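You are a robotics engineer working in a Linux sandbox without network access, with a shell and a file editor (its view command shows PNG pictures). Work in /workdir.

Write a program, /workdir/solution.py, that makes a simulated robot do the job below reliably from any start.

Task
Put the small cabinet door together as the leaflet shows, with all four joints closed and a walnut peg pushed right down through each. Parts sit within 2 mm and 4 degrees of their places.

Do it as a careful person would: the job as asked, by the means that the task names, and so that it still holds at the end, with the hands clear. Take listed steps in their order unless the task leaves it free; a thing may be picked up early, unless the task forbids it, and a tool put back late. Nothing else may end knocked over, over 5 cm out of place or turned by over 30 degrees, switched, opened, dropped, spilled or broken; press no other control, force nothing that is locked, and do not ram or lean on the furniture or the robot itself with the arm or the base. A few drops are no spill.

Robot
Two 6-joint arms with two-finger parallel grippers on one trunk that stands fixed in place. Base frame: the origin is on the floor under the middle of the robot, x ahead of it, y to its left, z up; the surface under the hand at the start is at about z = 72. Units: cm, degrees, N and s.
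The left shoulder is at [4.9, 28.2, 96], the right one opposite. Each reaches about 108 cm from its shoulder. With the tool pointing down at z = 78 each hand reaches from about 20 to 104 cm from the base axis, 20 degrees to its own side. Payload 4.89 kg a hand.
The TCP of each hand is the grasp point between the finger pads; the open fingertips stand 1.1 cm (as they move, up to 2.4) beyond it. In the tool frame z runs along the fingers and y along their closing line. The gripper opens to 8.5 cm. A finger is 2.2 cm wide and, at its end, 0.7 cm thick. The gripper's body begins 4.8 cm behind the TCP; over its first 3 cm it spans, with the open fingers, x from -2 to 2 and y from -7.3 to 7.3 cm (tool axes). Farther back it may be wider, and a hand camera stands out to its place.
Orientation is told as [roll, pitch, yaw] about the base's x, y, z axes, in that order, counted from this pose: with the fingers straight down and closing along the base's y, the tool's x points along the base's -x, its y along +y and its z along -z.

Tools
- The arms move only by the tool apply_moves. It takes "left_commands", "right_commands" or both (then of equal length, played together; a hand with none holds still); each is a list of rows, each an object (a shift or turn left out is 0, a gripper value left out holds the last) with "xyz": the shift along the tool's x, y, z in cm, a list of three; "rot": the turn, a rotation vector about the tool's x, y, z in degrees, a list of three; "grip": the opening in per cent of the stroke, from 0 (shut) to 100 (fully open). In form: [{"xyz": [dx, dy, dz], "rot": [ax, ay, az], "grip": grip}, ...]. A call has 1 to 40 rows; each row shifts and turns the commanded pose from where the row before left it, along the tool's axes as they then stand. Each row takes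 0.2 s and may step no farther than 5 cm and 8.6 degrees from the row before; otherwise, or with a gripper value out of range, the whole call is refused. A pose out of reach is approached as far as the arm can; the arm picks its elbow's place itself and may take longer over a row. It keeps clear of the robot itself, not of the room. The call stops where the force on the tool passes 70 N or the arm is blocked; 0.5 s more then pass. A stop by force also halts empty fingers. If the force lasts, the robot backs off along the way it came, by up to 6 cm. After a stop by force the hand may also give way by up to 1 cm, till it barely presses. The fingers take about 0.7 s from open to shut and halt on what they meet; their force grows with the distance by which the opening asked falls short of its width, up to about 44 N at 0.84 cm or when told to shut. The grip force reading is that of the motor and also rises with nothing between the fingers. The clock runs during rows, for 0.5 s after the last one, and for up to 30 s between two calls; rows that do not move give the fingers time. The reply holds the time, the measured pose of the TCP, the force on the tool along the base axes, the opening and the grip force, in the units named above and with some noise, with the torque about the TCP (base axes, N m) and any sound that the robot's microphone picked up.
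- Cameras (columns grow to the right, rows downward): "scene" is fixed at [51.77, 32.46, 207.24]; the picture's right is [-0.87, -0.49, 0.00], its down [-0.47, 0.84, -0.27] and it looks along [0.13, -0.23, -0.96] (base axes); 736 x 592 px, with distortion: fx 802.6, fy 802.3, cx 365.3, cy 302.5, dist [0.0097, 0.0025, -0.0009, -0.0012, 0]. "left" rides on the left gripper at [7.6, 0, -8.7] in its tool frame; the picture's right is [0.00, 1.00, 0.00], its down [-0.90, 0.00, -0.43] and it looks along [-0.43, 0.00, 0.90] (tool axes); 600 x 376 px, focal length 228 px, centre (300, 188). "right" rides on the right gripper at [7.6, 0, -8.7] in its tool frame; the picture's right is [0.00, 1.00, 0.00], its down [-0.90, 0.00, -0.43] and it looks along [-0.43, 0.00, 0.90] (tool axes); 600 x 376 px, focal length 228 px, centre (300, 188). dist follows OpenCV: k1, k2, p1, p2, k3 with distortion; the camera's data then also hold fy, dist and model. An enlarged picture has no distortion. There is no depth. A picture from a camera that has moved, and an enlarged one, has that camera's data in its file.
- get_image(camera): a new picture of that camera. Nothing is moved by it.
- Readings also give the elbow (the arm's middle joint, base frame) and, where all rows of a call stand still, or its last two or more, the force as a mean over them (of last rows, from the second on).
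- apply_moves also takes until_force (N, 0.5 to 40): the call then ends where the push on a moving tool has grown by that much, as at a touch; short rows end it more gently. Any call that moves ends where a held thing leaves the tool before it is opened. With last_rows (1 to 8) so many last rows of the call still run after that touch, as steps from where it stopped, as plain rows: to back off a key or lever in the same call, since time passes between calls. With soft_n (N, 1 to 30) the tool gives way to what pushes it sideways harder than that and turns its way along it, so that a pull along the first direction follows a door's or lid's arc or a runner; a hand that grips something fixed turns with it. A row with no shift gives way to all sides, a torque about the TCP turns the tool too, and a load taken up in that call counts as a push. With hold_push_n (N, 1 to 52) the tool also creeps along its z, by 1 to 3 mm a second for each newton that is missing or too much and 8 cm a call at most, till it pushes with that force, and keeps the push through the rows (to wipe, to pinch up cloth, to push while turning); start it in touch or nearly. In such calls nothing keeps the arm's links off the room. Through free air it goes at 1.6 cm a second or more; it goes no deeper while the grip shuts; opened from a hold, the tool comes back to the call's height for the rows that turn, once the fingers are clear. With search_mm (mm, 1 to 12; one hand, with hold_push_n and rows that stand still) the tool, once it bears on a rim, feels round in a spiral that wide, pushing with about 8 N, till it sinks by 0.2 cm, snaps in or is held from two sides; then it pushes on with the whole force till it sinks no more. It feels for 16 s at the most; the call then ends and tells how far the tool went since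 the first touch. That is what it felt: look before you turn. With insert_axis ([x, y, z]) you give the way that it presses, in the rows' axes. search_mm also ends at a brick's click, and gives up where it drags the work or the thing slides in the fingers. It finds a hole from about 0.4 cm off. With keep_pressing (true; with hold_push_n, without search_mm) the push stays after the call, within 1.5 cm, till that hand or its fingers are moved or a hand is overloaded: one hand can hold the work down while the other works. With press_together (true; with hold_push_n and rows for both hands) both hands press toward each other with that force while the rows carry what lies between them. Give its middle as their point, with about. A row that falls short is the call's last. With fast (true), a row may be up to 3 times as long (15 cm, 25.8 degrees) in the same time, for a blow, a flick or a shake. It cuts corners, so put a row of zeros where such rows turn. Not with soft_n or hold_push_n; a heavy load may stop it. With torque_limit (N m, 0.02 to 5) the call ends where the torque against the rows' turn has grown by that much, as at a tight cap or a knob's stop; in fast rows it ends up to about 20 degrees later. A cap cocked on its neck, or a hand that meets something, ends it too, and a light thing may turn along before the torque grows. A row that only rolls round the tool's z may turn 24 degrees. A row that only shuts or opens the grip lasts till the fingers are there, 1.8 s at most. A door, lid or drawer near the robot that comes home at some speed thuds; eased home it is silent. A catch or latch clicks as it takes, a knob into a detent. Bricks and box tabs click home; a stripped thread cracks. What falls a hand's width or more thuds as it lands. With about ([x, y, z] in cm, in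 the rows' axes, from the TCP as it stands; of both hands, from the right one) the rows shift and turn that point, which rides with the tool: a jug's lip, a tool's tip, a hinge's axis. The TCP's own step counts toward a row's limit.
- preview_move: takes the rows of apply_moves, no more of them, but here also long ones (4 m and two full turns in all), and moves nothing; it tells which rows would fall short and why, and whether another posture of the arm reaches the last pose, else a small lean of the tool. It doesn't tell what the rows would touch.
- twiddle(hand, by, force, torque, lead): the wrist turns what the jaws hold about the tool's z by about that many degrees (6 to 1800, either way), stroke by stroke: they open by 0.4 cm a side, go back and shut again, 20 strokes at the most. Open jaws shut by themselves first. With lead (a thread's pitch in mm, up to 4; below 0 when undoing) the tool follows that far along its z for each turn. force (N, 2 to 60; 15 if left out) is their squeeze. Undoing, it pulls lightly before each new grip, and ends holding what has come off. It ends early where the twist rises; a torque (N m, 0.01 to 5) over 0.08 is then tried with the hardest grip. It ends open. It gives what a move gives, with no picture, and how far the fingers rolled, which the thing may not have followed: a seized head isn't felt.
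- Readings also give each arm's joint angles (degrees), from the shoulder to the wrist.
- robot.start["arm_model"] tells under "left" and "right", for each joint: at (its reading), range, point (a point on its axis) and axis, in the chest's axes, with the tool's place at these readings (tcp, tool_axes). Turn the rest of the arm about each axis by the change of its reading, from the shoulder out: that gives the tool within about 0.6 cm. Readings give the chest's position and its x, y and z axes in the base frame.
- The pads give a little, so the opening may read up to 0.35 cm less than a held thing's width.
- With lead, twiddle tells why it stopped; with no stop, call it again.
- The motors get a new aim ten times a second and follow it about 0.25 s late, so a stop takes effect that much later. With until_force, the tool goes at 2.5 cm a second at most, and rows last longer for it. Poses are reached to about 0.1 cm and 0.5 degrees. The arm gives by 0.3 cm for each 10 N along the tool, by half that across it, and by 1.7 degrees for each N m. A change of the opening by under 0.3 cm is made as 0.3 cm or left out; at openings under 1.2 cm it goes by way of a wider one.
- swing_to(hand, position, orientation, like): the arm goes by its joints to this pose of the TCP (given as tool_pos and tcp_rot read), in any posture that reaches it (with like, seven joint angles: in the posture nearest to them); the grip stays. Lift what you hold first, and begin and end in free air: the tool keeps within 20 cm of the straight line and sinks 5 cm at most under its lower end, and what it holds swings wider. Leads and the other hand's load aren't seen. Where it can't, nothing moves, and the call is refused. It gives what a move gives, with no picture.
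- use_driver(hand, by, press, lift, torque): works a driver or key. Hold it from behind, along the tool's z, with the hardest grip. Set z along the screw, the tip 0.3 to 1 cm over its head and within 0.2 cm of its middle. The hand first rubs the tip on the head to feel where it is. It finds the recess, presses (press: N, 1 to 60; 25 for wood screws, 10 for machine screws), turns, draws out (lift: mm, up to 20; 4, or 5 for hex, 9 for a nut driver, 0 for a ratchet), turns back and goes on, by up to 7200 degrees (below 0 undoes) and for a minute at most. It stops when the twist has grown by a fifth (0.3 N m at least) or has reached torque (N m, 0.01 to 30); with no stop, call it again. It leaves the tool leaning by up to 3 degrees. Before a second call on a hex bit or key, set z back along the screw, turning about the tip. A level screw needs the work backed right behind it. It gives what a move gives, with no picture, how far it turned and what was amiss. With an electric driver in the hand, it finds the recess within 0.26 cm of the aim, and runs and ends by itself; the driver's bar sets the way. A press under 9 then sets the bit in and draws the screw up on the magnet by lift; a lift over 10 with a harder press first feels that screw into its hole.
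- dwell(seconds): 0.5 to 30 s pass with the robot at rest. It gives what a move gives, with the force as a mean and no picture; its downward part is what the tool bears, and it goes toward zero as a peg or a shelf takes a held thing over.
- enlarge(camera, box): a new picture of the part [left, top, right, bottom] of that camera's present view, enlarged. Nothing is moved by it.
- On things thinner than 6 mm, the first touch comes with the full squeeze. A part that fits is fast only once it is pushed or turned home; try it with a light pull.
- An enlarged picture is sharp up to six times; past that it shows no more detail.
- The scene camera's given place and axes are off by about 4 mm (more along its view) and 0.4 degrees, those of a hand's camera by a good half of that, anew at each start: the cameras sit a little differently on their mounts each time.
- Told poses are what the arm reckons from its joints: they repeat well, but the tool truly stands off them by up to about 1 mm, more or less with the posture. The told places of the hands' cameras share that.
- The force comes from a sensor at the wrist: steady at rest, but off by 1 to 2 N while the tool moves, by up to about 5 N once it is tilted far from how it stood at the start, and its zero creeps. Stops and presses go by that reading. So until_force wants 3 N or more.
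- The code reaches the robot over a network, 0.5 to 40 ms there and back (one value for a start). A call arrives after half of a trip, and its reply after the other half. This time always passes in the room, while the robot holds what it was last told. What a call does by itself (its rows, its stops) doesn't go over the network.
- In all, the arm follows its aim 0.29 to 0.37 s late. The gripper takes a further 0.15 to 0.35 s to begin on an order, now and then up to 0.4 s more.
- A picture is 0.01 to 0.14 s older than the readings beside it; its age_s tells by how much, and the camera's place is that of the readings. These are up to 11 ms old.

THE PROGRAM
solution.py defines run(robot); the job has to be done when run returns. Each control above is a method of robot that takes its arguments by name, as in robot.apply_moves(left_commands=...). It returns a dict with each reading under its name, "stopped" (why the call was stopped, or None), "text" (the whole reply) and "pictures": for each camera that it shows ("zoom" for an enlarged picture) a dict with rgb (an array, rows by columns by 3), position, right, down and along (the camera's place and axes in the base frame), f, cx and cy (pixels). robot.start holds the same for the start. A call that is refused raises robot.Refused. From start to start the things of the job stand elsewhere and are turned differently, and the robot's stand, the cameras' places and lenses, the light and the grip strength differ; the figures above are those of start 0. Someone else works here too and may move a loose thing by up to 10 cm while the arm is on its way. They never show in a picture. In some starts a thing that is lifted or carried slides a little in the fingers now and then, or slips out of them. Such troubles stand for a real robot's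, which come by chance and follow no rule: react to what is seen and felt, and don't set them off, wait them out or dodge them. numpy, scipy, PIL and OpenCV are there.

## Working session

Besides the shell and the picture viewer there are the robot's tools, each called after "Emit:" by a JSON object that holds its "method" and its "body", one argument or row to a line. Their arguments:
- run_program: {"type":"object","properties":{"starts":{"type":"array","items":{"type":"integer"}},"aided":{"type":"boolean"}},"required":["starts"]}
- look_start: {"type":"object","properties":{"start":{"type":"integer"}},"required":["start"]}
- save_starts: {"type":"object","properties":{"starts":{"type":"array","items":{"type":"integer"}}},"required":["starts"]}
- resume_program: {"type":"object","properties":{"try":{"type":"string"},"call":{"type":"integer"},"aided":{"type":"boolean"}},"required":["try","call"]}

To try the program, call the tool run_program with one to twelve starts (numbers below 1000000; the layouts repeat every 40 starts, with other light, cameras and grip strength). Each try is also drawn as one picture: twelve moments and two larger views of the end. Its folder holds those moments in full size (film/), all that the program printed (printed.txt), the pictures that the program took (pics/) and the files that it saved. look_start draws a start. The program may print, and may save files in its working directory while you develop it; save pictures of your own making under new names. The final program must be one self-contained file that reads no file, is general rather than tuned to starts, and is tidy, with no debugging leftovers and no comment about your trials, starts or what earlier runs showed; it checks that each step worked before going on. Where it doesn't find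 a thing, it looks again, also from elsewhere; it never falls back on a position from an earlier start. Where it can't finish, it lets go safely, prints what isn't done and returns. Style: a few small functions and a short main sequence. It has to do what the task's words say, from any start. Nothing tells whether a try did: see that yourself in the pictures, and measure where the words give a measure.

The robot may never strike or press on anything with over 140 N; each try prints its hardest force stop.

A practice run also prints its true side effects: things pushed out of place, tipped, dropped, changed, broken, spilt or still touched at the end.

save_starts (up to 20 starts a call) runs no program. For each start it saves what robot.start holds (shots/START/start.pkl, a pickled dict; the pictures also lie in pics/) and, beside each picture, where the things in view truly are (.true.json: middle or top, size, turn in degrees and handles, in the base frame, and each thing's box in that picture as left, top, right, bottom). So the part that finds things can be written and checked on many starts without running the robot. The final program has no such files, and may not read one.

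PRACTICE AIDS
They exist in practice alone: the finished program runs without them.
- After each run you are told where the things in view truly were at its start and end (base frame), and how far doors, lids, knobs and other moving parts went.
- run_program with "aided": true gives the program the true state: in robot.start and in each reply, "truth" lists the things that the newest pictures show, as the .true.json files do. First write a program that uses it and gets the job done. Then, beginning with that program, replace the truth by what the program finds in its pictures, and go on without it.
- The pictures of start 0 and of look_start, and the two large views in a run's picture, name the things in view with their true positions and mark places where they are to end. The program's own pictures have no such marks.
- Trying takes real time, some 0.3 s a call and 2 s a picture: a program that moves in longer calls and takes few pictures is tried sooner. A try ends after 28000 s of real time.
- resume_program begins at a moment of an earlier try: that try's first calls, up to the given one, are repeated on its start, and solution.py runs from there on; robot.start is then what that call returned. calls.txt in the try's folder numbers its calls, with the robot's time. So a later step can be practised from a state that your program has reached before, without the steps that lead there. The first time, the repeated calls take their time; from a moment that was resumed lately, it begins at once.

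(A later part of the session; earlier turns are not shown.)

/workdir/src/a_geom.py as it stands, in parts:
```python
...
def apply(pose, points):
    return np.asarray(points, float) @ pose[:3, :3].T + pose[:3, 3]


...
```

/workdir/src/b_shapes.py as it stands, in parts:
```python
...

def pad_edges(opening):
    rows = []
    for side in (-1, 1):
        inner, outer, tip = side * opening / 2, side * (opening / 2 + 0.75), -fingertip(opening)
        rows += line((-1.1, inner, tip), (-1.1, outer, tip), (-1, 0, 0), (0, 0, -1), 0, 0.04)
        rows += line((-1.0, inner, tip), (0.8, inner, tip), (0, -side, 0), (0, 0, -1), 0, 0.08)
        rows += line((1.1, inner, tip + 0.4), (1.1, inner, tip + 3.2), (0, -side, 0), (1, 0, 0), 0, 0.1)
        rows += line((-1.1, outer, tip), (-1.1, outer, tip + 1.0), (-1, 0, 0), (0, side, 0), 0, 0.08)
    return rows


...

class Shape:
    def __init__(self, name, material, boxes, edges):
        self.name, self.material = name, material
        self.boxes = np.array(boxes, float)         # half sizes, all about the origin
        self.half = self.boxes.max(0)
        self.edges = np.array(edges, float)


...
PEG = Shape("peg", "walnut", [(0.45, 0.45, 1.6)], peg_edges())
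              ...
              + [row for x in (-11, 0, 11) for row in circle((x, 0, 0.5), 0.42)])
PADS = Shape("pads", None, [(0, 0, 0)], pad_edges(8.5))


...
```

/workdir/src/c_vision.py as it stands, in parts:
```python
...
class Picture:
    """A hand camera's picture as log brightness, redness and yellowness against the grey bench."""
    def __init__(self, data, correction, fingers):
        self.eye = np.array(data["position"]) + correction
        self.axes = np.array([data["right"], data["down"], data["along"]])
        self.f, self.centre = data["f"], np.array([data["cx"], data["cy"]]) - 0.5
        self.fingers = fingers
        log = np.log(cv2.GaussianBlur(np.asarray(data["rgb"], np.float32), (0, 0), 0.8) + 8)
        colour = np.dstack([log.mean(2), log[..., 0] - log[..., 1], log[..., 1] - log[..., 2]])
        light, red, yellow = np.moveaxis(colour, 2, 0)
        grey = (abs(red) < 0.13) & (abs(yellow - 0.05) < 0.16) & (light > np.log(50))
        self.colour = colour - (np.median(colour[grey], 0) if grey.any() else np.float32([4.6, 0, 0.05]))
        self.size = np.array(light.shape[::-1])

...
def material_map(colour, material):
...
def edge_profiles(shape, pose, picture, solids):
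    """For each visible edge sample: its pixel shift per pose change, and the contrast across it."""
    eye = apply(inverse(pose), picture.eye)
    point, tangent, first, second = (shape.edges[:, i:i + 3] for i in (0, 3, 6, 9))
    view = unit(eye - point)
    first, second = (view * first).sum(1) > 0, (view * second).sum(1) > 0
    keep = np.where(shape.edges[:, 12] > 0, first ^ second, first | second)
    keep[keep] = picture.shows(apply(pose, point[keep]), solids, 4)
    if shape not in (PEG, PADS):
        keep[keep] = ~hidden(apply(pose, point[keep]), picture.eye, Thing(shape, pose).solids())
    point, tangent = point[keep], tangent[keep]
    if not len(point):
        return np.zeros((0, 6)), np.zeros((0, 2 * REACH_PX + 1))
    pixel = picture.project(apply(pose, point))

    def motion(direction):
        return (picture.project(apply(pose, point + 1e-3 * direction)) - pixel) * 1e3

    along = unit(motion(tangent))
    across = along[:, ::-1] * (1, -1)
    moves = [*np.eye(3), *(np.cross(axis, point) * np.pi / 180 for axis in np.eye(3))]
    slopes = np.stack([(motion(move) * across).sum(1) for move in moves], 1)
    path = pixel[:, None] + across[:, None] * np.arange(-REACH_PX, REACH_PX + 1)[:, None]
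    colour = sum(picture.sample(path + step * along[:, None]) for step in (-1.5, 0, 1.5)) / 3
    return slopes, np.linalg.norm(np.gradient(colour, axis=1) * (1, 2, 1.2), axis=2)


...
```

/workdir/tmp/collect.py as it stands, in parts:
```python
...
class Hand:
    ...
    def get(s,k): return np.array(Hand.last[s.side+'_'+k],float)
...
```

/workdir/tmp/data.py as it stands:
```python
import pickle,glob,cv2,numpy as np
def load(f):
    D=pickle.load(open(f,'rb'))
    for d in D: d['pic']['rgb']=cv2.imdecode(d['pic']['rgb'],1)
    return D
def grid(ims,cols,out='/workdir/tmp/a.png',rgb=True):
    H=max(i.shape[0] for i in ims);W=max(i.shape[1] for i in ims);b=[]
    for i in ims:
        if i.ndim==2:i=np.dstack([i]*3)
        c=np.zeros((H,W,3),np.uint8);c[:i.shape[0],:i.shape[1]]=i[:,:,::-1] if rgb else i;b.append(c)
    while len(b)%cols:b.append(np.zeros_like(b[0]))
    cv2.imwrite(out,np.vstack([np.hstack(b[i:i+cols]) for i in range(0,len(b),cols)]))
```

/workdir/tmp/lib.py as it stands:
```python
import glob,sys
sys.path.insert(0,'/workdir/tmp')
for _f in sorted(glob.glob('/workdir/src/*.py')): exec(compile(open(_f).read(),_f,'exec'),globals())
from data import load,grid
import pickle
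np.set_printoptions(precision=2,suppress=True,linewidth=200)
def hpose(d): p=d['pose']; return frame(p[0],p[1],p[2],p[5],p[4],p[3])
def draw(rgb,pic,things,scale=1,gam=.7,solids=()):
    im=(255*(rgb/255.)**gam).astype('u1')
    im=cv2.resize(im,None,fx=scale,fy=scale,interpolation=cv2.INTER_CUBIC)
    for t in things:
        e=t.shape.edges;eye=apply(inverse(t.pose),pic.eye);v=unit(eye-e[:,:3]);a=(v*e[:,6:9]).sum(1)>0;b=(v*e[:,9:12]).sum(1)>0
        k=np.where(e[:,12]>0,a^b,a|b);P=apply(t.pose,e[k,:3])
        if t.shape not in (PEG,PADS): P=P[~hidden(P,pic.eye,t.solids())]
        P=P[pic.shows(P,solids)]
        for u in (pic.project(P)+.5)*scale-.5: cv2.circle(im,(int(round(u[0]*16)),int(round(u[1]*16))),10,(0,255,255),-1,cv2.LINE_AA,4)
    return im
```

View /workdir/tmp/a.png

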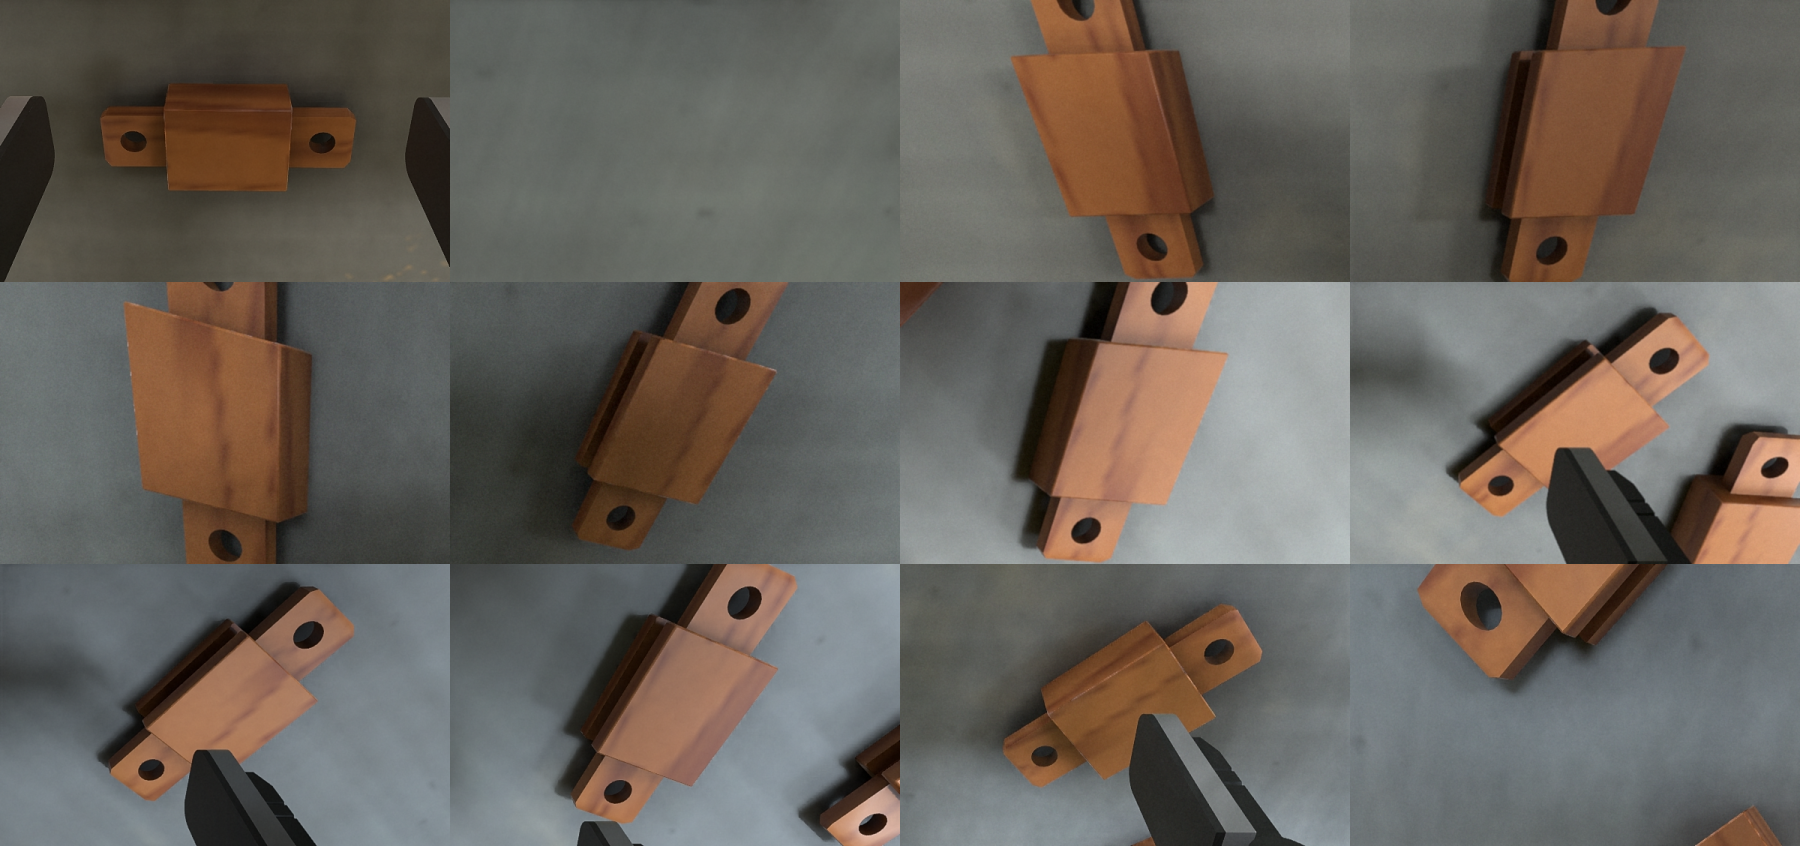

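```bash
cd /workdir; python3 - <<'EOF'
import re
s=open('src/b_shapes.py').read()
a=s.index('def pad_edges');b=s.index('class Shape')
s=s[:a]+s[b:]
s=s.replace('PADS = Shape("pads", None, [(0, 0, 0)], pad_edges(8.5))\n','')
open('src/b_shapes.py','w').write(s)
s=open('src/c_vision.py').read()
s=s.replace('if shape not in (PEG, PADS):','if shape is not PEG:')
s=s.replace('''        self.eye = np.array(data["position"]) + correction
        self.axes = np.array([data["right"], data["down"], data["along"]])
''','''        self.eye = apply(correction, data["position"])
        self.axes = np.array([data["right"], data["down"], data["along"]]) @ correction[:3, :3].T
''')
open('src/c_vision.py','w').write(s)
s=open('tmp/lib.py').read()
s=s.replace('if t.shape not in (PEG,PADS)','if t.shape is not PEG')
open('tmp/lib.py','w').write(s)
EOF
cat > tmp/t3.py <<'EOF'
from lib import *
# material maps of the survey pictures
ims=[]
for f in ['runs/008_start0','runs/008_start21','runs/009_start1','runs/009_start22','runs/009_start16','runs/009_start3']:
    D=[d for d in load(f+'/data.pkl') if d['tag']=='survey']
    d=D[1];p=Picture(d['pic'],np.eye(4),[])
    ims+=[d['pic']['rgb'],np.uint8(255*np.dstack([material_map(p.colour,m) for m in('cherry','pine','walnut')])),np.uint8(255*material_map(p.colour,'white'))]
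grid([cv2.resize(i,(450,282),interpolation=cv2.INTER_AREA) for i in ims],3)
EOF
rm -f tmp/a.png; python3 tmp/t3.py
```

```text
(no output)
```

View /workdir/tmp/a.png

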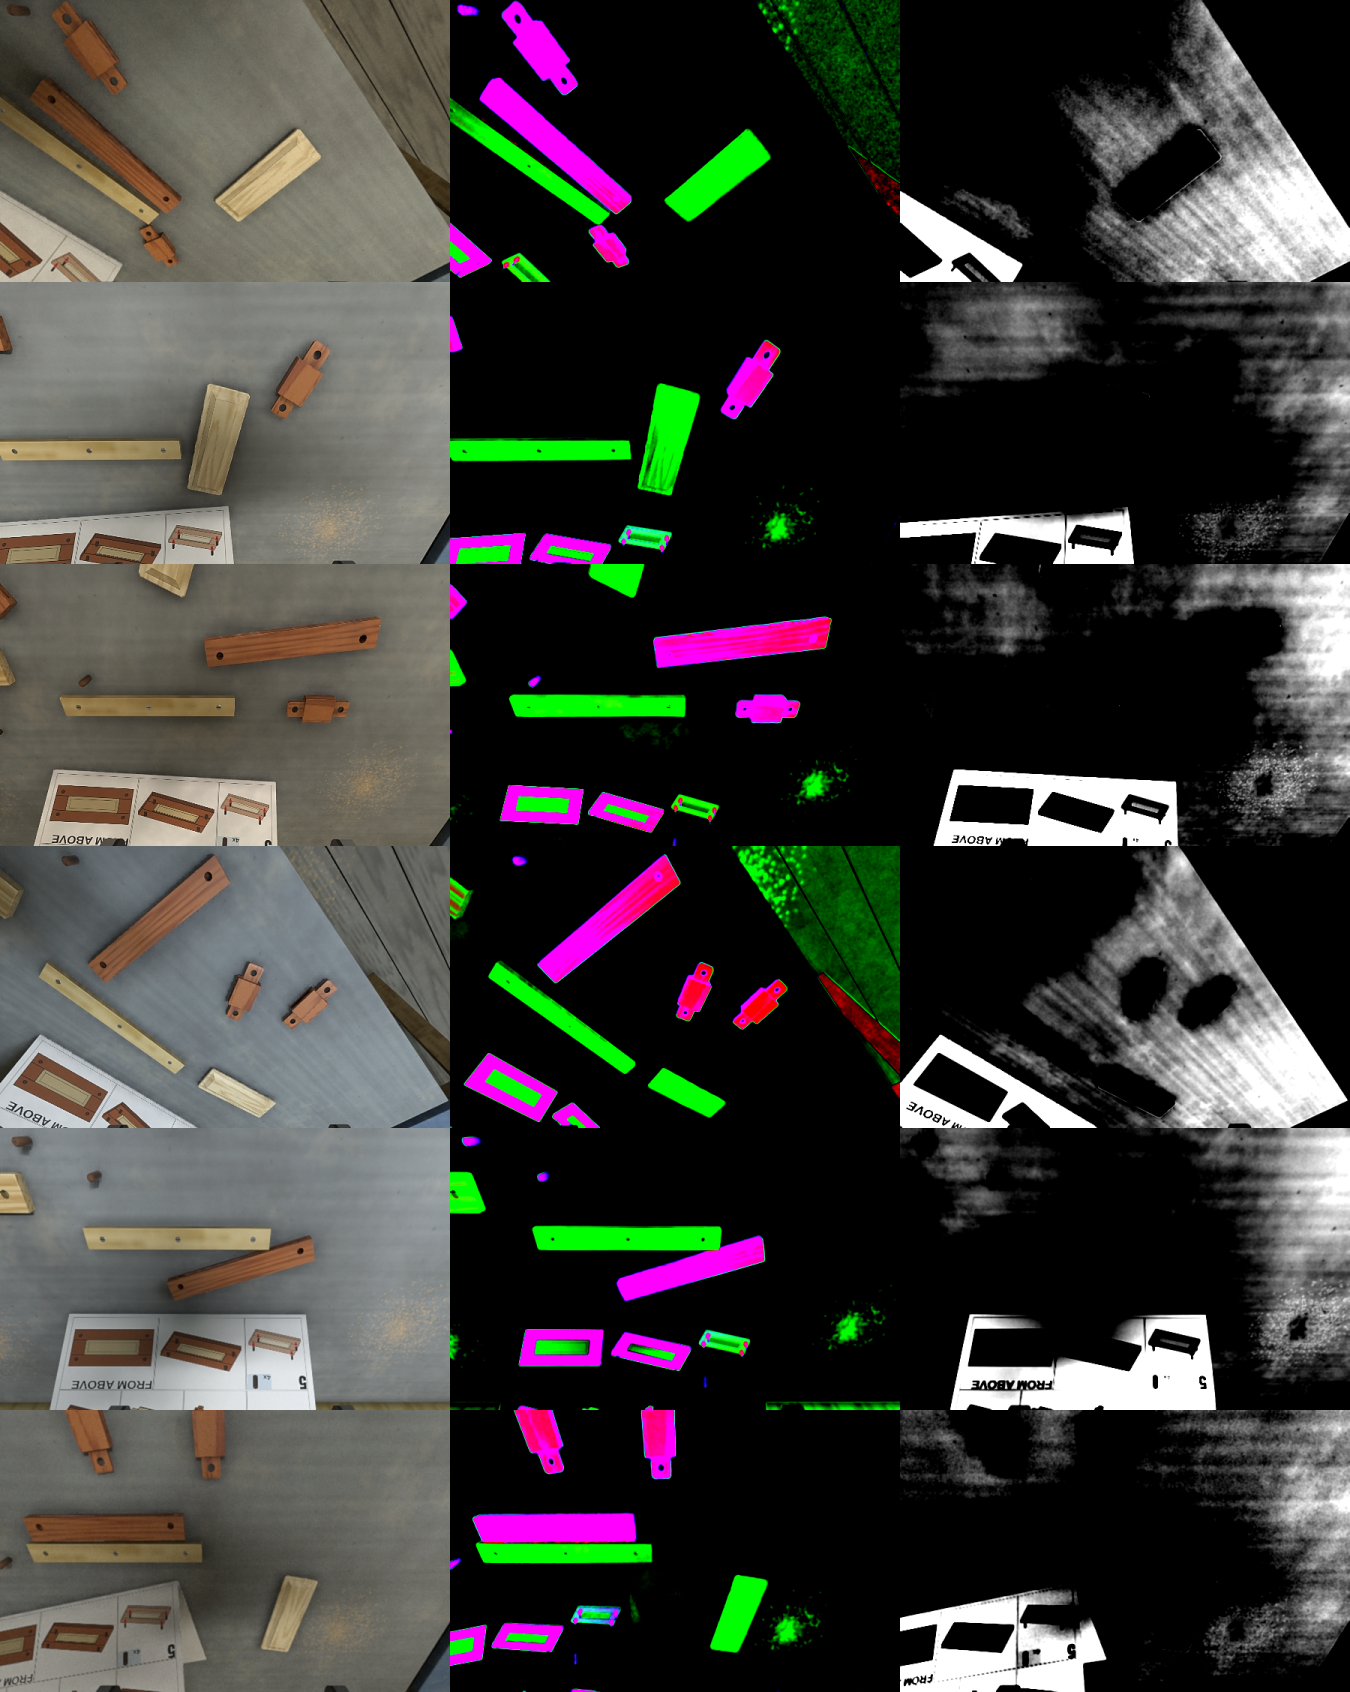

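```bash
cd /workdir; python3 - <<'EOF'
import sys;sys.path.insert(0,'tmp')
import json
for s in range(0,30,2):
    for o in json.load(open(f'shots/{s}/pics/000_scene.true.json'))['things']:
        if 'leaflet' in o['name']: print(s,o)
EOF
```

```text
0 {'name': 'cabinet door leaflet', 'centre': [98.5, -21.1, 85.3], 'size': [42.0, 19.3, 26.5], 'yaw': -135.0, 'tilt': 0, 'foot_top_z': [72.0, 98.5], 'box': [131, -2, 413, 202]}
```

```bash
cd /workdir; cat > src/a_geom.py <<'EOF'
"""Dry-fit the key cabinet door against the bench fence: stile, rails, panel, stile, pegs.

Poses are 4 x 4 matrices in cm. A hand's frame has x away from its camera, y along the
closing line and z up the fingers. The door's frame is that of its first stile: x along
the stile and y toward the fence, so the groove faces -y. A rail's groove faces its +x.
A solid is a box, given as (pose, half sizes).
"""
import itertools

import cv2
import numpy as np
from scipy.ndimage import gaussian_filter1d
from scipy.optimize import least_squares
from scipy.spatial.transform import Rotation

BENCH = 72.0
MIDDLE = BENCH + 0.9
CORNERS = np.array(list(itertools.product((-1, 1), repeat=3)))


class Setback(Exception):
    """A step did not work out; the hands are freed and the bench is looked over anew."""


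# ---------------------------------------------------------------- geometry

def frame(x=0.0, y=0.0, z=0.0, yaw=0.0, pitch=0.0, roll=0.0):
    pose = np.eye(4)
    pose[:3, :3] = Rotation.from_euler("xyz", [roll, pitch, yaw], degrees=True).as_matrix()
    pose[:3, 3] = x, y, z
    return pose


def inverse(pose):
    return np.linalg.inv(pose)


def apply(pose, points):
    return np.asarray(points, float) @ pose[:3, :3].T + pose[:3, 3]


def unit(vectors):
    return vectors / (np.linalg.norm(vectors, axis=-1, keepdims=True) + 1e-12)


def wrap(angle, period=360):
    return (angle + period / 2) % period - period / 2


def yaw_of(pose):
    return np.degrees(np.arctan2(pose[1, 0], pose[0, 0]))


def apart(a, b):
    return np.hypot(*(a[:2, 3] - b[:2, 3]))


def offset(pose, origin):
    """x, y and yaw of the pose as seen from the origin."""
    local = inverse(origin) @ pose
    return np.array([local[0, 3], local[1, 3], yaw_of(local)])


def placed(pose, solids):
    return [(pose @ local, half) for local, half in solids]


def clearance(first, second):
    """The least gap between two sets of solids, measured along their faces' normals."""
    if not first or not second:
        return np.inf
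    (a, half_a), (b, half_b) = (map(np.array, zip(*solids)) for solids in (first, second))
    turn = a[:, None, :3, :3].swapaxes(2, 3) @ b[None, :, :3, :3]
    shift = np.einsum("aji,abj->abi", a[:, :3, :3], b[None, :, :3, 3] - a[:, None, :3, 3])
    gap_a = abs(shift) - half_a[:, None] - np.einsum("abik,bk->abi", abs(turn), half_b)
    gap_b = abs(np.einsum("abik,abi->abk", turn, shift)) - half_b - np.einsum("abik,ai->abk", abs(turn), half_a)
    return np.maximum(gap_a, gap_b).max(2).min()


def hidden(points, eye, solids):
    """Which of the points have one of the solids between themselves and the eye."""
    out = np.zeros(len(points), bool)
    for pose, half in solids:
        to_box = inverse(pose)
        start = apply(to_box, points)
        ray = apply(to_box, eye) - start + 1e-9
        near, far = (0.02 - half - start) / ray, (half - 0.02 - start) / ray
        enter, leave = np.minimum(near, far).max(1), np.maximum(near, far).min(1)
        out |= (enter < leave) & (leave > 0) & (enter < 1)
    return out


EOF
cat > src/b_shapes.py <<'EOF'
# ---------------------------------------------------------------- shapes
# An edge sample is a row: point, tangent, the normals of its two faces, and a flag
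# that is set where the edge shows only as an outline.

def line(a, b, first, second, spacing, outline=0):
    a, b = np.array(a, float), np.array(b, float)
    count = max(2, int(np.linalg.norm(b - a) / spacing))
    return [[*(a + (b - a) * (i + 0.5) / count), *unit(b - a), *first, *second, outline]
            for i in range(count)]


def box_edges(half, spacing, trim=0.0, top_only=False):
    rows, axes = [], np.eye(3)
    for along, u, v in ((0, 1, 2), (1, 0, 2), (2, 0, 1)):
        for su, sv in itertools.product((-1, 1), repeat=2):
            if (along == 2 and trim) or (top_only and sv < 0):
                continue
            middle = su * half[u] * axes[u] + sv * half[v] * axes[v]
            reach = (half[along] - trim) * axes[along]
            rows += line(middle - reach, middle + reach, su * axes[u], sv * axes[v], spacing)
    return rows


def circle(centre, radius, count, first=(0, 1), second=(0, 1), outline=0):
    """The normals of the two faces are given as (outward, upward)."""
    rows = []
    for angle in np.arange(count) * 2 * np.pi / count:
        out, up = np.array([np.cos(angle), np.sin(angle), 0]), np.array([0, 0, 1.0])
        rows.append([*(centre + radius * out), *np.cross(up, out),
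                     *(first[0] * out + first[1] * up), *(second[0] * out + second[1] * up), outline])
    return rows


def peg_edges():
    rows = []
    for end in (-1, 1):
        bevel = (0.84, 0.54 * end)
        rows += circle((0, 0, 1.6 * end), 0.315, 24, (0, end), bevel)
        rows += circle((0, 0, 1.35 * end), 0.475, 36, (1, 0), bevel, 1)
    for angle in np.arange(36) * 10.0:
        out, first, second = (frame(yaw=angle + d)[:3, 0] for d in (0, -5, 5))
        rows += line(0.475 * out - (0, 0, 1.3), 0.475 * out + (0, 0, 1.3), first, second, 0.13, 1)
    return rows


class Shape:
    def __init__(self, name, material, halves, edges, centre=np.eye(4)):
        self.name, self.material, self.edges = name, material, np.array(edges, float)
        self.solids = [(centre, np.array(half, float)) for half in halves]
        self.half = np.max(halves, 0)


STILE_HOLES = np.array([(-9.6, -0.4, 0.9), (9.6, -0.4, 0.9)])
BLOCK_HOLES = np.array([(x, 0, 0.9) for x in (-6, -2, 2, 6)])
STILE = Shape("stile", "cherry", [(11.5, 1.7, 0.9)], box_edges((11.5, 1.7, 0.9), 0.35)
              + [row for hole in STILE_HOLES for row in circle(hole, 0.5, 40)])
RAIL = Shape("rail", "cherry", [(1.9, 2.3, 0.9), (1.2, 4.8, 0.3)],
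             box_edges((1.9, 2.3, 0.9), 0.2) + box_edges((1.2, 4.8, 0.3), 0.2, 0.25)
             + circle((0, 3.6, 0.3), 0.5, 24) + circle((0, -3.6, 0.3), 0.5, 24))
PANEL = Shape("panel", "pine", [(8.25, 2.9, 0.19), (6.85, 1.5, 0.9)],
              box_edges((8.25, 2.9, 0.19), 0.25, 0.4) + box_edges((6.85, 1.5, 0.9), 0.6, 0.1, True))
PEG = Shape("peg", "walnut", [(0.45, 0.45, 1.6)], peg_edges())
BLOCK = Shape("peg block", "pine", [(8.25, 2.25, 0.9)], box_edges((8.25, 2.25, 0.9), 0.35)
              + [row for hole in BLOCK_HOLES for row in circle(hole, 0.55, 24)])
FENCE = Shape("fence", "pine", [(13.5, 1.5, 0.5)], box_edges((13.5, 1.5, 0.5), 0.35)
              + [row for x in (-11, 0, 11) for row in circle((x, 0, 0.5), 0.42, 24)])
UP = (0, 0, 1)
LEAFLET = Shape("leaflet", "paper", [(21, 16.4, 8)], line((-21, 0, 0), (21, 0, 0), UP, UP, 0.5)
                + [row for x in (-21, 21) for row in line((x, 0, 0), (x, 19.3, 26.5), UP, UP, 0.5)],
                frame(roll=54) @ frame(0, 16.4, -8))


class Thing:
    def __init__(self, shape, pose):
        self.shape, self.pose = shape, pose


def solids_of(things, *leave_out):
    return [solid for thing in things if thing not in leave_out for solid in placed(thing.pose, thing.shape.solids)]


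EOF
cat > src/c_vision.py <<'EOF'
# ---------------------------------------------------------------- pictures and edge fitting

def ramp(value, low, high):
    return np.clip((value - low) / (high - low), 0, 1)


class Picture:
    """A hand camera's picture as log brightness, redness and yellowness against the grey bench."""

    def __init__(self, data, correction, fingers):
        self.eye = apply(correction, data["position"])
        self.axes = np.array([data["right"], data["down"], data["along"]]) @ correction[:3, :3].T
        self.f, self.centre = data["f"], np.array([data["cx"], data["cy"]]) - 0.5
        self.fingers = fingers
        log = np.log(cv2.GaussianBlur(np.asarray(data["rgb"], np.float32), (0, 0), 0.8) + 8)
        colour = np.dstack([log.mean(2), log[..., 0] - log[..., 1], log[..., 1] - log[..., 2]])
        light, red, yellow = np.moveaxis(colour, 2, 0)
        grey = (abs(red) < 0.13) & (abs(yellow - 0.05) < 0.16) & (light > np.log(50))
        self.colour = colour - (np.median(colour[grey], 0) if grey.any() else np.float32([4.6, 0, 0.05]))
        self.size = np.array(light.shape[::-1])

    def project(self, points):
        local = (points - self.eye) @ self.axes.T
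        return self.f * local[..., :2] / np.maximum(local[..., 2:], 0.1) + self.centre

    def shows(self, points, solids=()):
        pixels = self.project(points)
        inside = ((pixels > 3) & (pixels < self.size - 4)).all(-1)
        inside[inside] = ~hidden(points[inside], self.eye, [*self.fingers, *solids])
        return inside

    def uncovered(self, solids):
        """A mask of the pixels that neither the fingers nor the solids cover."""
        mask = np.ones(self.size[::-1], np.float32)
        for pose, half in [*self.fingers, *solids]:
            corners = apply(pose, CORNERS * half)
            if ((corners - self.eye) @ self.axes[2]).min() > 1:
                cv2.fillConvexPoly(mask, cv2.convexHull(np.int32(np.rint(self.project(corners)))), 0)
        return mask

    def at(self, points):
        return sample(self.colour, self.project(np.asarray(points)[None]))[0]


def sample(image, pixels, border=cv2.BORDER_REPLICATE):
    pixels = np.float32(pixels)
    return cv2.remap(image, pixels[..., 0], pixels[..., 1], cv2.INTER_LINEAR, borderMode=border)


def likeness(colour, material):
    """From 0 to 1, how well the colour suits the material."""
    light, red, yellow = np.moveaxis(colour, -1, 0)
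    if material == "cherry":
        return ramp(red, 0.15, 0.27)
    if material == "pine":
        return ramp(yellow + red, 0.10, 0.22) * ramp(-red, -0.28, -0.20) * ramp(light, -0.6, -0.25)
    if material == "walnut":
        return ramp(red, 0.08, 0.2) * ramp(red - 0.7 * yellow, -0.02, 0.06) * ramp(-light, -0.15, 0.15)
    return ramp(light - 2 * ramp(abs(red + yellow), 0.12, 1), -0.6, 0.9)


REACH_PX = 40
FLAT = np.array([1, 1, 0, 0, 0, 5.0])


def edge_profiles(shape, pose, picture, solids):
    """For each visible edge sample: its pixel shift per pose change, and the contrast across it."""
    point, tangent, first, second = (shape.edges[:, i:i + 3] for i in (0, 3, 6, 9))
    view = apply(inverse(pose), picture.eye) - point
    first, second = (view * first).sum(1) > 0, (view * second).sum(1) > 0
    keep = np.where(shape.edges[:, 12] > 0, first ^ second, first | second)
    itself = placed(pose, shape.solids) if len(shape.solids) > 1 else []
    keep[keep] = picture.shows(apply(pose, point[keep]), [*solids, *itself])
    point, tangent = point[keep], tangent[keep]
    if not len(point):
        return np.zeros((0, 6)), np.zeros((0, 2 * REACH_PX + 1))
    pixel = picture.project(apply(pose, point))

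    def motion(direction):
        return (picture.project(apply(pose, point + 1e-3 * direction)) - pixel) * 1e3

    along = unit(motion(tangent))
    across = along[:, ::-1] * (1, -1)
    moves = [*np.eye(3), *(np.cross(axis, point) * np.pi / 180 for axis in np.eye(3))]
    slopes = np.stack([(motion(move) * across).sum(1) for move in moves], 1)
    path = pixel[:, None] + across[:, None] * np.arange(-REACH_PX, REACH_PX + 1)[:, None]
    colour = sum(sample(picture.colour, path + step * along[:, None]) for step in (-1.5, 0, 1.5)) / 3
    return slopes, np.linalg.norm(np.gradient(colour, axis=1) * (1, 2, 1.2), axis=2)


def best_shift(slopes, contrast, spread):
    """The pose change within the spread that lays most samples on edges, by shrinking random search."""
    random, rows = np.random.default_rng(0), np.arange(len(slopes))
    strength, best = contrast / (contrast + 0.05), np.zeros(6)
    typical = np.sqrt(np.mean((slopes * spread) ** 2) * 6)
    for scale in (1, 0.45, 0.2, 0.08):
        blurred = gaussian_filter1d(strength, max(0.5, typical * scale / 4), axis=1)
        tries = best + np.vstack([np.zeros(6), random.normal(size=(600, 6)) * spread * scale])
        index = np.clip(np.rint(tries @ slopes.T).astype(int) + REACH_PX, 0, 2 * REACH_PX)
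        score = blurred[rows, index].mean(1) - 0.001 * ((tries / (spread + 1e-9)) ** 2).sum(1)
        best = tries[score.argmax()]
    return best


def nearest_edges(contrast):
    """Subpixel offset and strength of the edge that lies at each sample."""
    rows, near = np.arange(len(contrast)), np.arange(-3, 4)
    peak = (contrast[:, REACH_PX + near] * np.exp(-near ** 2 / 12)).argmax(1) - 3
    left, top, right = (contrast[rows, REACH_PX + peak + i] for i in (-1, 0, 1))
    shift = peak + np.clip((right - left) / np.maximum(2 * (2 * top - left - right), 1e-6), -1, 1)
    return shift, ramp(top, 0.01, 0.04) * (top >= 0.9 * np.maximum(left, right))


def fit(shape, pose, pictures, spread, solids=()):
    """Lay the shape's edges on the pictures' edges; spread is the doubt in x, y, z and the turns about them.

    Returns the pose and the share of visible samples that have found an edge.
    """
    spread, total = np.array(spread, float), np.zeros(6)
    for stage in range(7):
        slopes, contrast = map(np.concatenate, zip(*(edge_profiles(shape, pose, p, solids) for p in pictures)))
        if len(slopes) < 20:
            return pose, 0.0
        if stage < 2:
            change = best_shift(slopes, contrast, spread * (1, 0.3)[stage])
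        else:
            shift, strength = nearest_edges(contrast)
            weight = strength / (1 + (shift / (1.5 if stage < 4 else 0.8)) ** 2) ** 2 / 4
            scaled = slopes * spread
            change = spread * np.linalg.solve(scaled.T @ (scaled * weight[:, None]) + np.eye(6),
                                              scaled.T @ (weight * shift) - total / (spread + 1e-9))
        total += change
        pose = pose @ frame(*change[:3], *change[:2:-1])
    return pose, float(np.mean(strength * (abs(shift) < 1.3)))


EOF
cat > src/d_find.py <<'EOF'
# ---------------------------------------------------------------- finding things

CELL = 0.25
GRID = np.stack(np.meshgrid(np.arange(30, 125, CELL), np.arange(-65, 72, CELL), indexing="ij"), -1)


def plan_view(pictures, material, height, solids):
    """The material's likeness over the bench at that height, as all pictures together show it."""
    points = np.dstack([GRID, np.full(GRID.shape[:2], height)])
    total, weights = 0, 1e-6
    for picture in pictures:
        pixels = picture.project(points)
        weight = sample(picture.uncovered(solids), pixels, cv2.BORDER_CONSTANT)
        weight = weight * (picture.f / ((points - picture.eye) ** 2).sum(2)) ** 2
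        total = total + weight * sample(likeness(picture.colour, material), pixels)
        weights = weights + weight
    return np.float32(total / weights)


def stencil(shape, yaw):
    """A kernel that gives the mean over the shape's outline less the mean over a rim around it."""
    reach = int(np.hypot(*shape.half[:2]) / CELL) + 5 if shape is not LEAFLET else 95
    cells = np.mgrid[-reach:reach + 1, -reach:reach + 1].transpose(1, 2, 0) * CELL
    local = cells @ frame(yaw=yaw)[:2, :2]
    if shape is LEAFLET:
        beyond = np.maximum(abs(local[..., 0]) - 21, -local[..., 1])
        beyond[local[..., 1] > 1] = 9
    else:
        beyond = np.min([(abs(local) - half[:2]).max(2) for _, half in shape.solids], 0)
    inside = ramp(-beyond, -CELL / 2, CELL / 2)
    rim = ramp(beyond, 0.2, 0.45) * (beyond < 1.1)
    return np.float32(inside / inside.sum() - rim / rim.sum())


def best_match(view, shape, yaws, allowed=1.0):
    """Score, x, y and yaw of the place where the shape's outline suits the plan view best."""
    matches = []
    for yaw in yaws:
        score = cv2.filter2D(view, -1, stencil(shape, yaw), borderType=cv2.BORDER_CONSTANT) * allowed
        cell = np.unravel_index(score.argmax(), score.shape)
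        matches.append((score[cell], *GRID[cell], yaw))
    return max(matches)


def region(origin, x_range, y_range):
    """The cells within a rectangle that is given in the origin's frame."""
    x, y = np.moveaxis((GRID - origin[:2, 3]) @ origin[:2, :2], 2, 0)
    return (x > x_range[0]) & (x < x_range[1]) & (y > y_range[0]) & (y < y_range[1])


def find_fence(pictures):
    view = plan_view(pictures, "pine", BENCH + FENCE.half[2], [])
    score, x, y, yaw = best_match(view, FENCE, range(-180, 0, 3), np.hypot(*GRID.T).T < 110)
    pose, support = fit(FENCE, frame(x, y, BENCH + FENCE.half[2], yaw), pictures, 0.4 * FLAT)
    print('fence',round(score,2),round(support,2))
    return Thing(FENCE, pose) if score > 0.5 else None


def find_leaflet(pictures, fence):
    yaws = yaw_of(fence.pose) + np.arange(-30, 31, 2)
    score, x, y, yaw = best_match(plan_view(pictures, "paper", BENCH, []), LEAFLET, yaws,
                                  region(fence.pose, (-30, 30), (3, 25)))
    pose, support = fit(LEAFLET, frame(x, y, BENCH, yaw), pictures, (1, 0.4, 0, 0, 0, 1))
    print('leaflet',round(score,2),round(support,2))
    return Thing(LEAFLET, pose) if support > 0.25 else None


def darkness(pose, spots, around, pictures, solids):
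    """How much darker the spots look than the points around them; None where they are not seen."""
    values = []
    for picture in pictures:
        for spot in spots:
            points = apply(pose, np.vstack([spot, np.add(spot, around)]))
            if picture.shows(points, solids).all():
                light = picture.at(points)[:, 0]
                values.append(np.median(light[1:]) - light[0])
    return np.mean(values) if values else 0.0


BESIDE_HOLE = [(-1, 0, 0), (1, 0, 0), (-1.3, 0, 0), (1.3, 0, 0)]


def with_holes_right(pose, pictures, solids):
    """A stile's pose or its half turn, whichever has the holes where they are seen."""
    return max((pose, pose @ frame(yaw=180)),
               key=lambda p: darkness(p, STILE_HOLES - (0, 0.15, 0), BESIDE_HOLE, pictures, solids))


def find_part(shapes, pictures, known, allowed):
    """The best-seen part of one of the shapes, which share a material, apart from the known things."""
    solids = solids_of(known)
    view = plan_view(pictures, shapes[0].material, MIDDLE, solids)
    score, x, y, yaw = best_match(view, shapes[0], range(0, 180, 3 if shapes[0] is STILE else 6), allowed)
    pose = frame(x, y, MIDDLE, yaw)
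    shape = shapes[0]
    if len(shapes) > 1:
        holes = darkness(pose, BLOCK_HOLES, BESIDE_HOLE, pictures, solids)
        print('   holes',round(holes,2))
        shape = BLOCK if holes > 0.2 else PANEL
    pose, support = fit(shape, pose, pictures, 0.4 * FLAT, solids)
    if shape is STILE:
        pose, support = fit(shape, with_holes_right(pose, pictures, solids), pictures, 0.1 * FLAT, solids)
    print(shape.name,round(score,2),round(support,2),end=' ')
    return Thing(shape, pose)


EOF
cat > tmp/t4.py <<'EOF'
from lib import *
import time
def fingers(d):
    w=d['opening'];H=hpose(d)
    return placed(H,[(frame(0,s*(w/2+.7),1),np.array([1.2,.8,2.2])) for s in(-1,1)]+[(frame(0,s*(w/2+1.5),4.5),np.array([1.8,1.8,1.8])) for s in(-1,1)])
def tr(D,name):
    T={}
    for d in D:
        for o in d['truth']:
            if name in o['name']:T[tuple(o['centre'])]=o
    return list(T.values())
def err(t,D):
    nm={'peg block':'block','peg':'walnut'}.get(t.shape.name,t.shape.name)
    o=min(tr(D,nm),key=lambda o:np.hypot(*(o['centre'][:2]-t.pose[:2,3])))
    return np.r_[t.pose[:3,3]-o['centre'],wrap(yaw_of(t.pose)-o['yaw'],360 if t.shape is STILE else 180)]
if __name__=='__main__':
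  for f in sorted(glob.glob('runs/00[89]*/data.pkl'))[int(sys.argv[1]):int(sys.argv[2])]:
    D=[d for d in load(f) if d['tag']=='survey'];t0=time.time()
    P=[Picture(d['pic'],np.eye(4),fingers(d)) for d in D]
    print('=====',f)
    fence=find_fence(P);leaf=find_leaflet(P,fence);known=[fence,leaf]
    print(fence.pose[:2,3],yaw_of(fence.pose),offset(leaf.pose,fence.pose),[(offset(frame(*o['centre'],o['yaw'])@frame(0,-9.65),leaf.pose)) for o in tr(D,'leaflet')])
    allowed=region(fence.pose,(-60,60),(-35,35))
    for sh in ([STILE],[STILE],[RAIL],[RAIL],[PANEL,BLOCK],[PANEL,BLOCK]):
        t=find_part(sh,P,known,allowed);known.append(t);print(err(t,D))
    print('time',time.time()-t0)
EOF
python3 tmp/t4.py 0 6
```

```text
===== runs/008_start0/data.pkl
fence 0.77 0.48
leaflet 0.35 0.64
[86.39 -1.15] -134.58600490633788 [ 5.96 22.81 -1.  ] [array([-0.15, -9.84,  0.59])]
stile 0.83 0.63 [0.18 0.07 0.   0.51]
stile 0.73 0.7 [ 0.18  0.08  0.   -0.8 ]
rail 0.89 0.72 [ 0.32  0.02  0.   -0.74]
rail 0.87 0.7 [ 0.16  0.1   0.   -0.63]
   holes -0.0
panel 0.97 0.93 [0.27 0.1  0.   0.09]
   holes 1.2
peg block 0.81 0.84 [ 0.12  0.1   0.   -0.33]
time 4.823376655578613
===== runs/008_start10/data.pkl
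fence 0.76 0.59
leaflet 0.29 0.7
[86.41 -4.98] -90.10670485325308 [-3.7  14.95  2.22] []
stile 0.93 0.6 [-0.26  0.11  0.   -0.47]
stile 0.91 0.62 [ 0.39  0.11  0.   -0.26]
rail 0.86 0.51 [ 0.37  0.13  0.   -0.32]
rail 0.82 0.61 [0.31 0.06 0.   0.1 ]
   holes -0.01
panel 0.99 0.95 [ 0.4   0.05  0.   -0.22]
   holes 0.66
peg block 0.83 0.69 [-0.42  0.1   0.   -0.42]
time 4.568224906921387
===== runs/008_start17/data.pkl
fence 0.86 0.93
leaflet 0.21 0.54
[93.34  5.98] -135.02891476151655 [ 1.48  8.11 -1.67] []
stile 0.97 0.7 [-0.06  0.11  0.    0.24]
stile 0.81 0.68 [ 0.01  0.07  0.   -0.56]
rail 0.94 0.83 [-0.11  0.22  0.    0.05]
rail 0.94 0.83 [0.04 0.09 0.   0.83]
   holes 0.89
peg block 0.8 0.8 [-0.    0.09  0.   -0.07]
   holes 0.3
peg block 0.57 0.42 [ 37.9   44.96   0.   -20.84]
time 4.364159345626831
===== runs/008_start21/data.pkl
fence 0.93 0.75
leaflet 0.34 0.76
[87.02 -0.01] -90.13729289242112 [ 0.04 12.64  5.37] [array([ 0.12, -0.49, -0.23])]
stile 0.96 0.79 [-0.03  0.    0.    0.69]
stile 0.92 0.92 [ 0.01 -0.07  0.   -0.41]
rail 0.95 0.86 [-0.17 -0.09  0.   -0.01]
rail 0.95 0.79 [ 0.01 -0.05  0.    0.39]
   holes 0.01
panel 0.89 0.8 [-0.08 -0.01  0.   -0.15]
   holes 0.67
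peg block 0.84 0.93 [ 0.08 -0.03  0.   -0.27]
time 4.491410255432129
===== runs/008_start5/data.pkl
fence 0.93 0.72
leaflet 0.52 0.53
[81.68 -0.05] -90.45924446539213 [-8.68 15.43  0.24] [array([ 0.51, -0.23,  0.22])]
stile 0.96 0.79 [-0.23 -0.12  0.    0.18]
stile 0.83 0.78 [-0.12 -0.13  0.   -0.31]
rail 0.93 0.57 [-0.13  0.05  0.    0.05]
rail 0.92 0.49 [-0.19 -0.06  0.   -0.34]
   holes -0.01
panel 0.96 0.85 [-0.11  0.23  0.   -0.4 ]
   holes 0.83
peg block 0.82 0.81 [-0.2  -0.17  0.    0.79]
time 4.387368679046631
===== runs/008_start7/data.pkl
fence 0.83 0.55
leaflet 0.34 0.63
[87.    4.88] -91.2872296235939 [-11.48  14.41  -5.11] [array([ 0.42, -0.72,  0.39])]
stile 0.93 0.76 [-0.05 -0.05  0.   -0.38]
stile 0.89 0.6 [ 0.16 -0.08  0.    0.32]
rail 0.95 0.92 [ 0.21 -0.04  0.    0.44]
rail 0.94 0.97 [ 0.27 -0.04  0.    0.85]
   holes -0.0
panel 0.99 0.97 [ 0.22 -0.04  0.   -0.28]
   holes 0.9
peg block 0.87 0.79 [-0.04 -0.07  0.    0.11]
time 4.441360950469971
```

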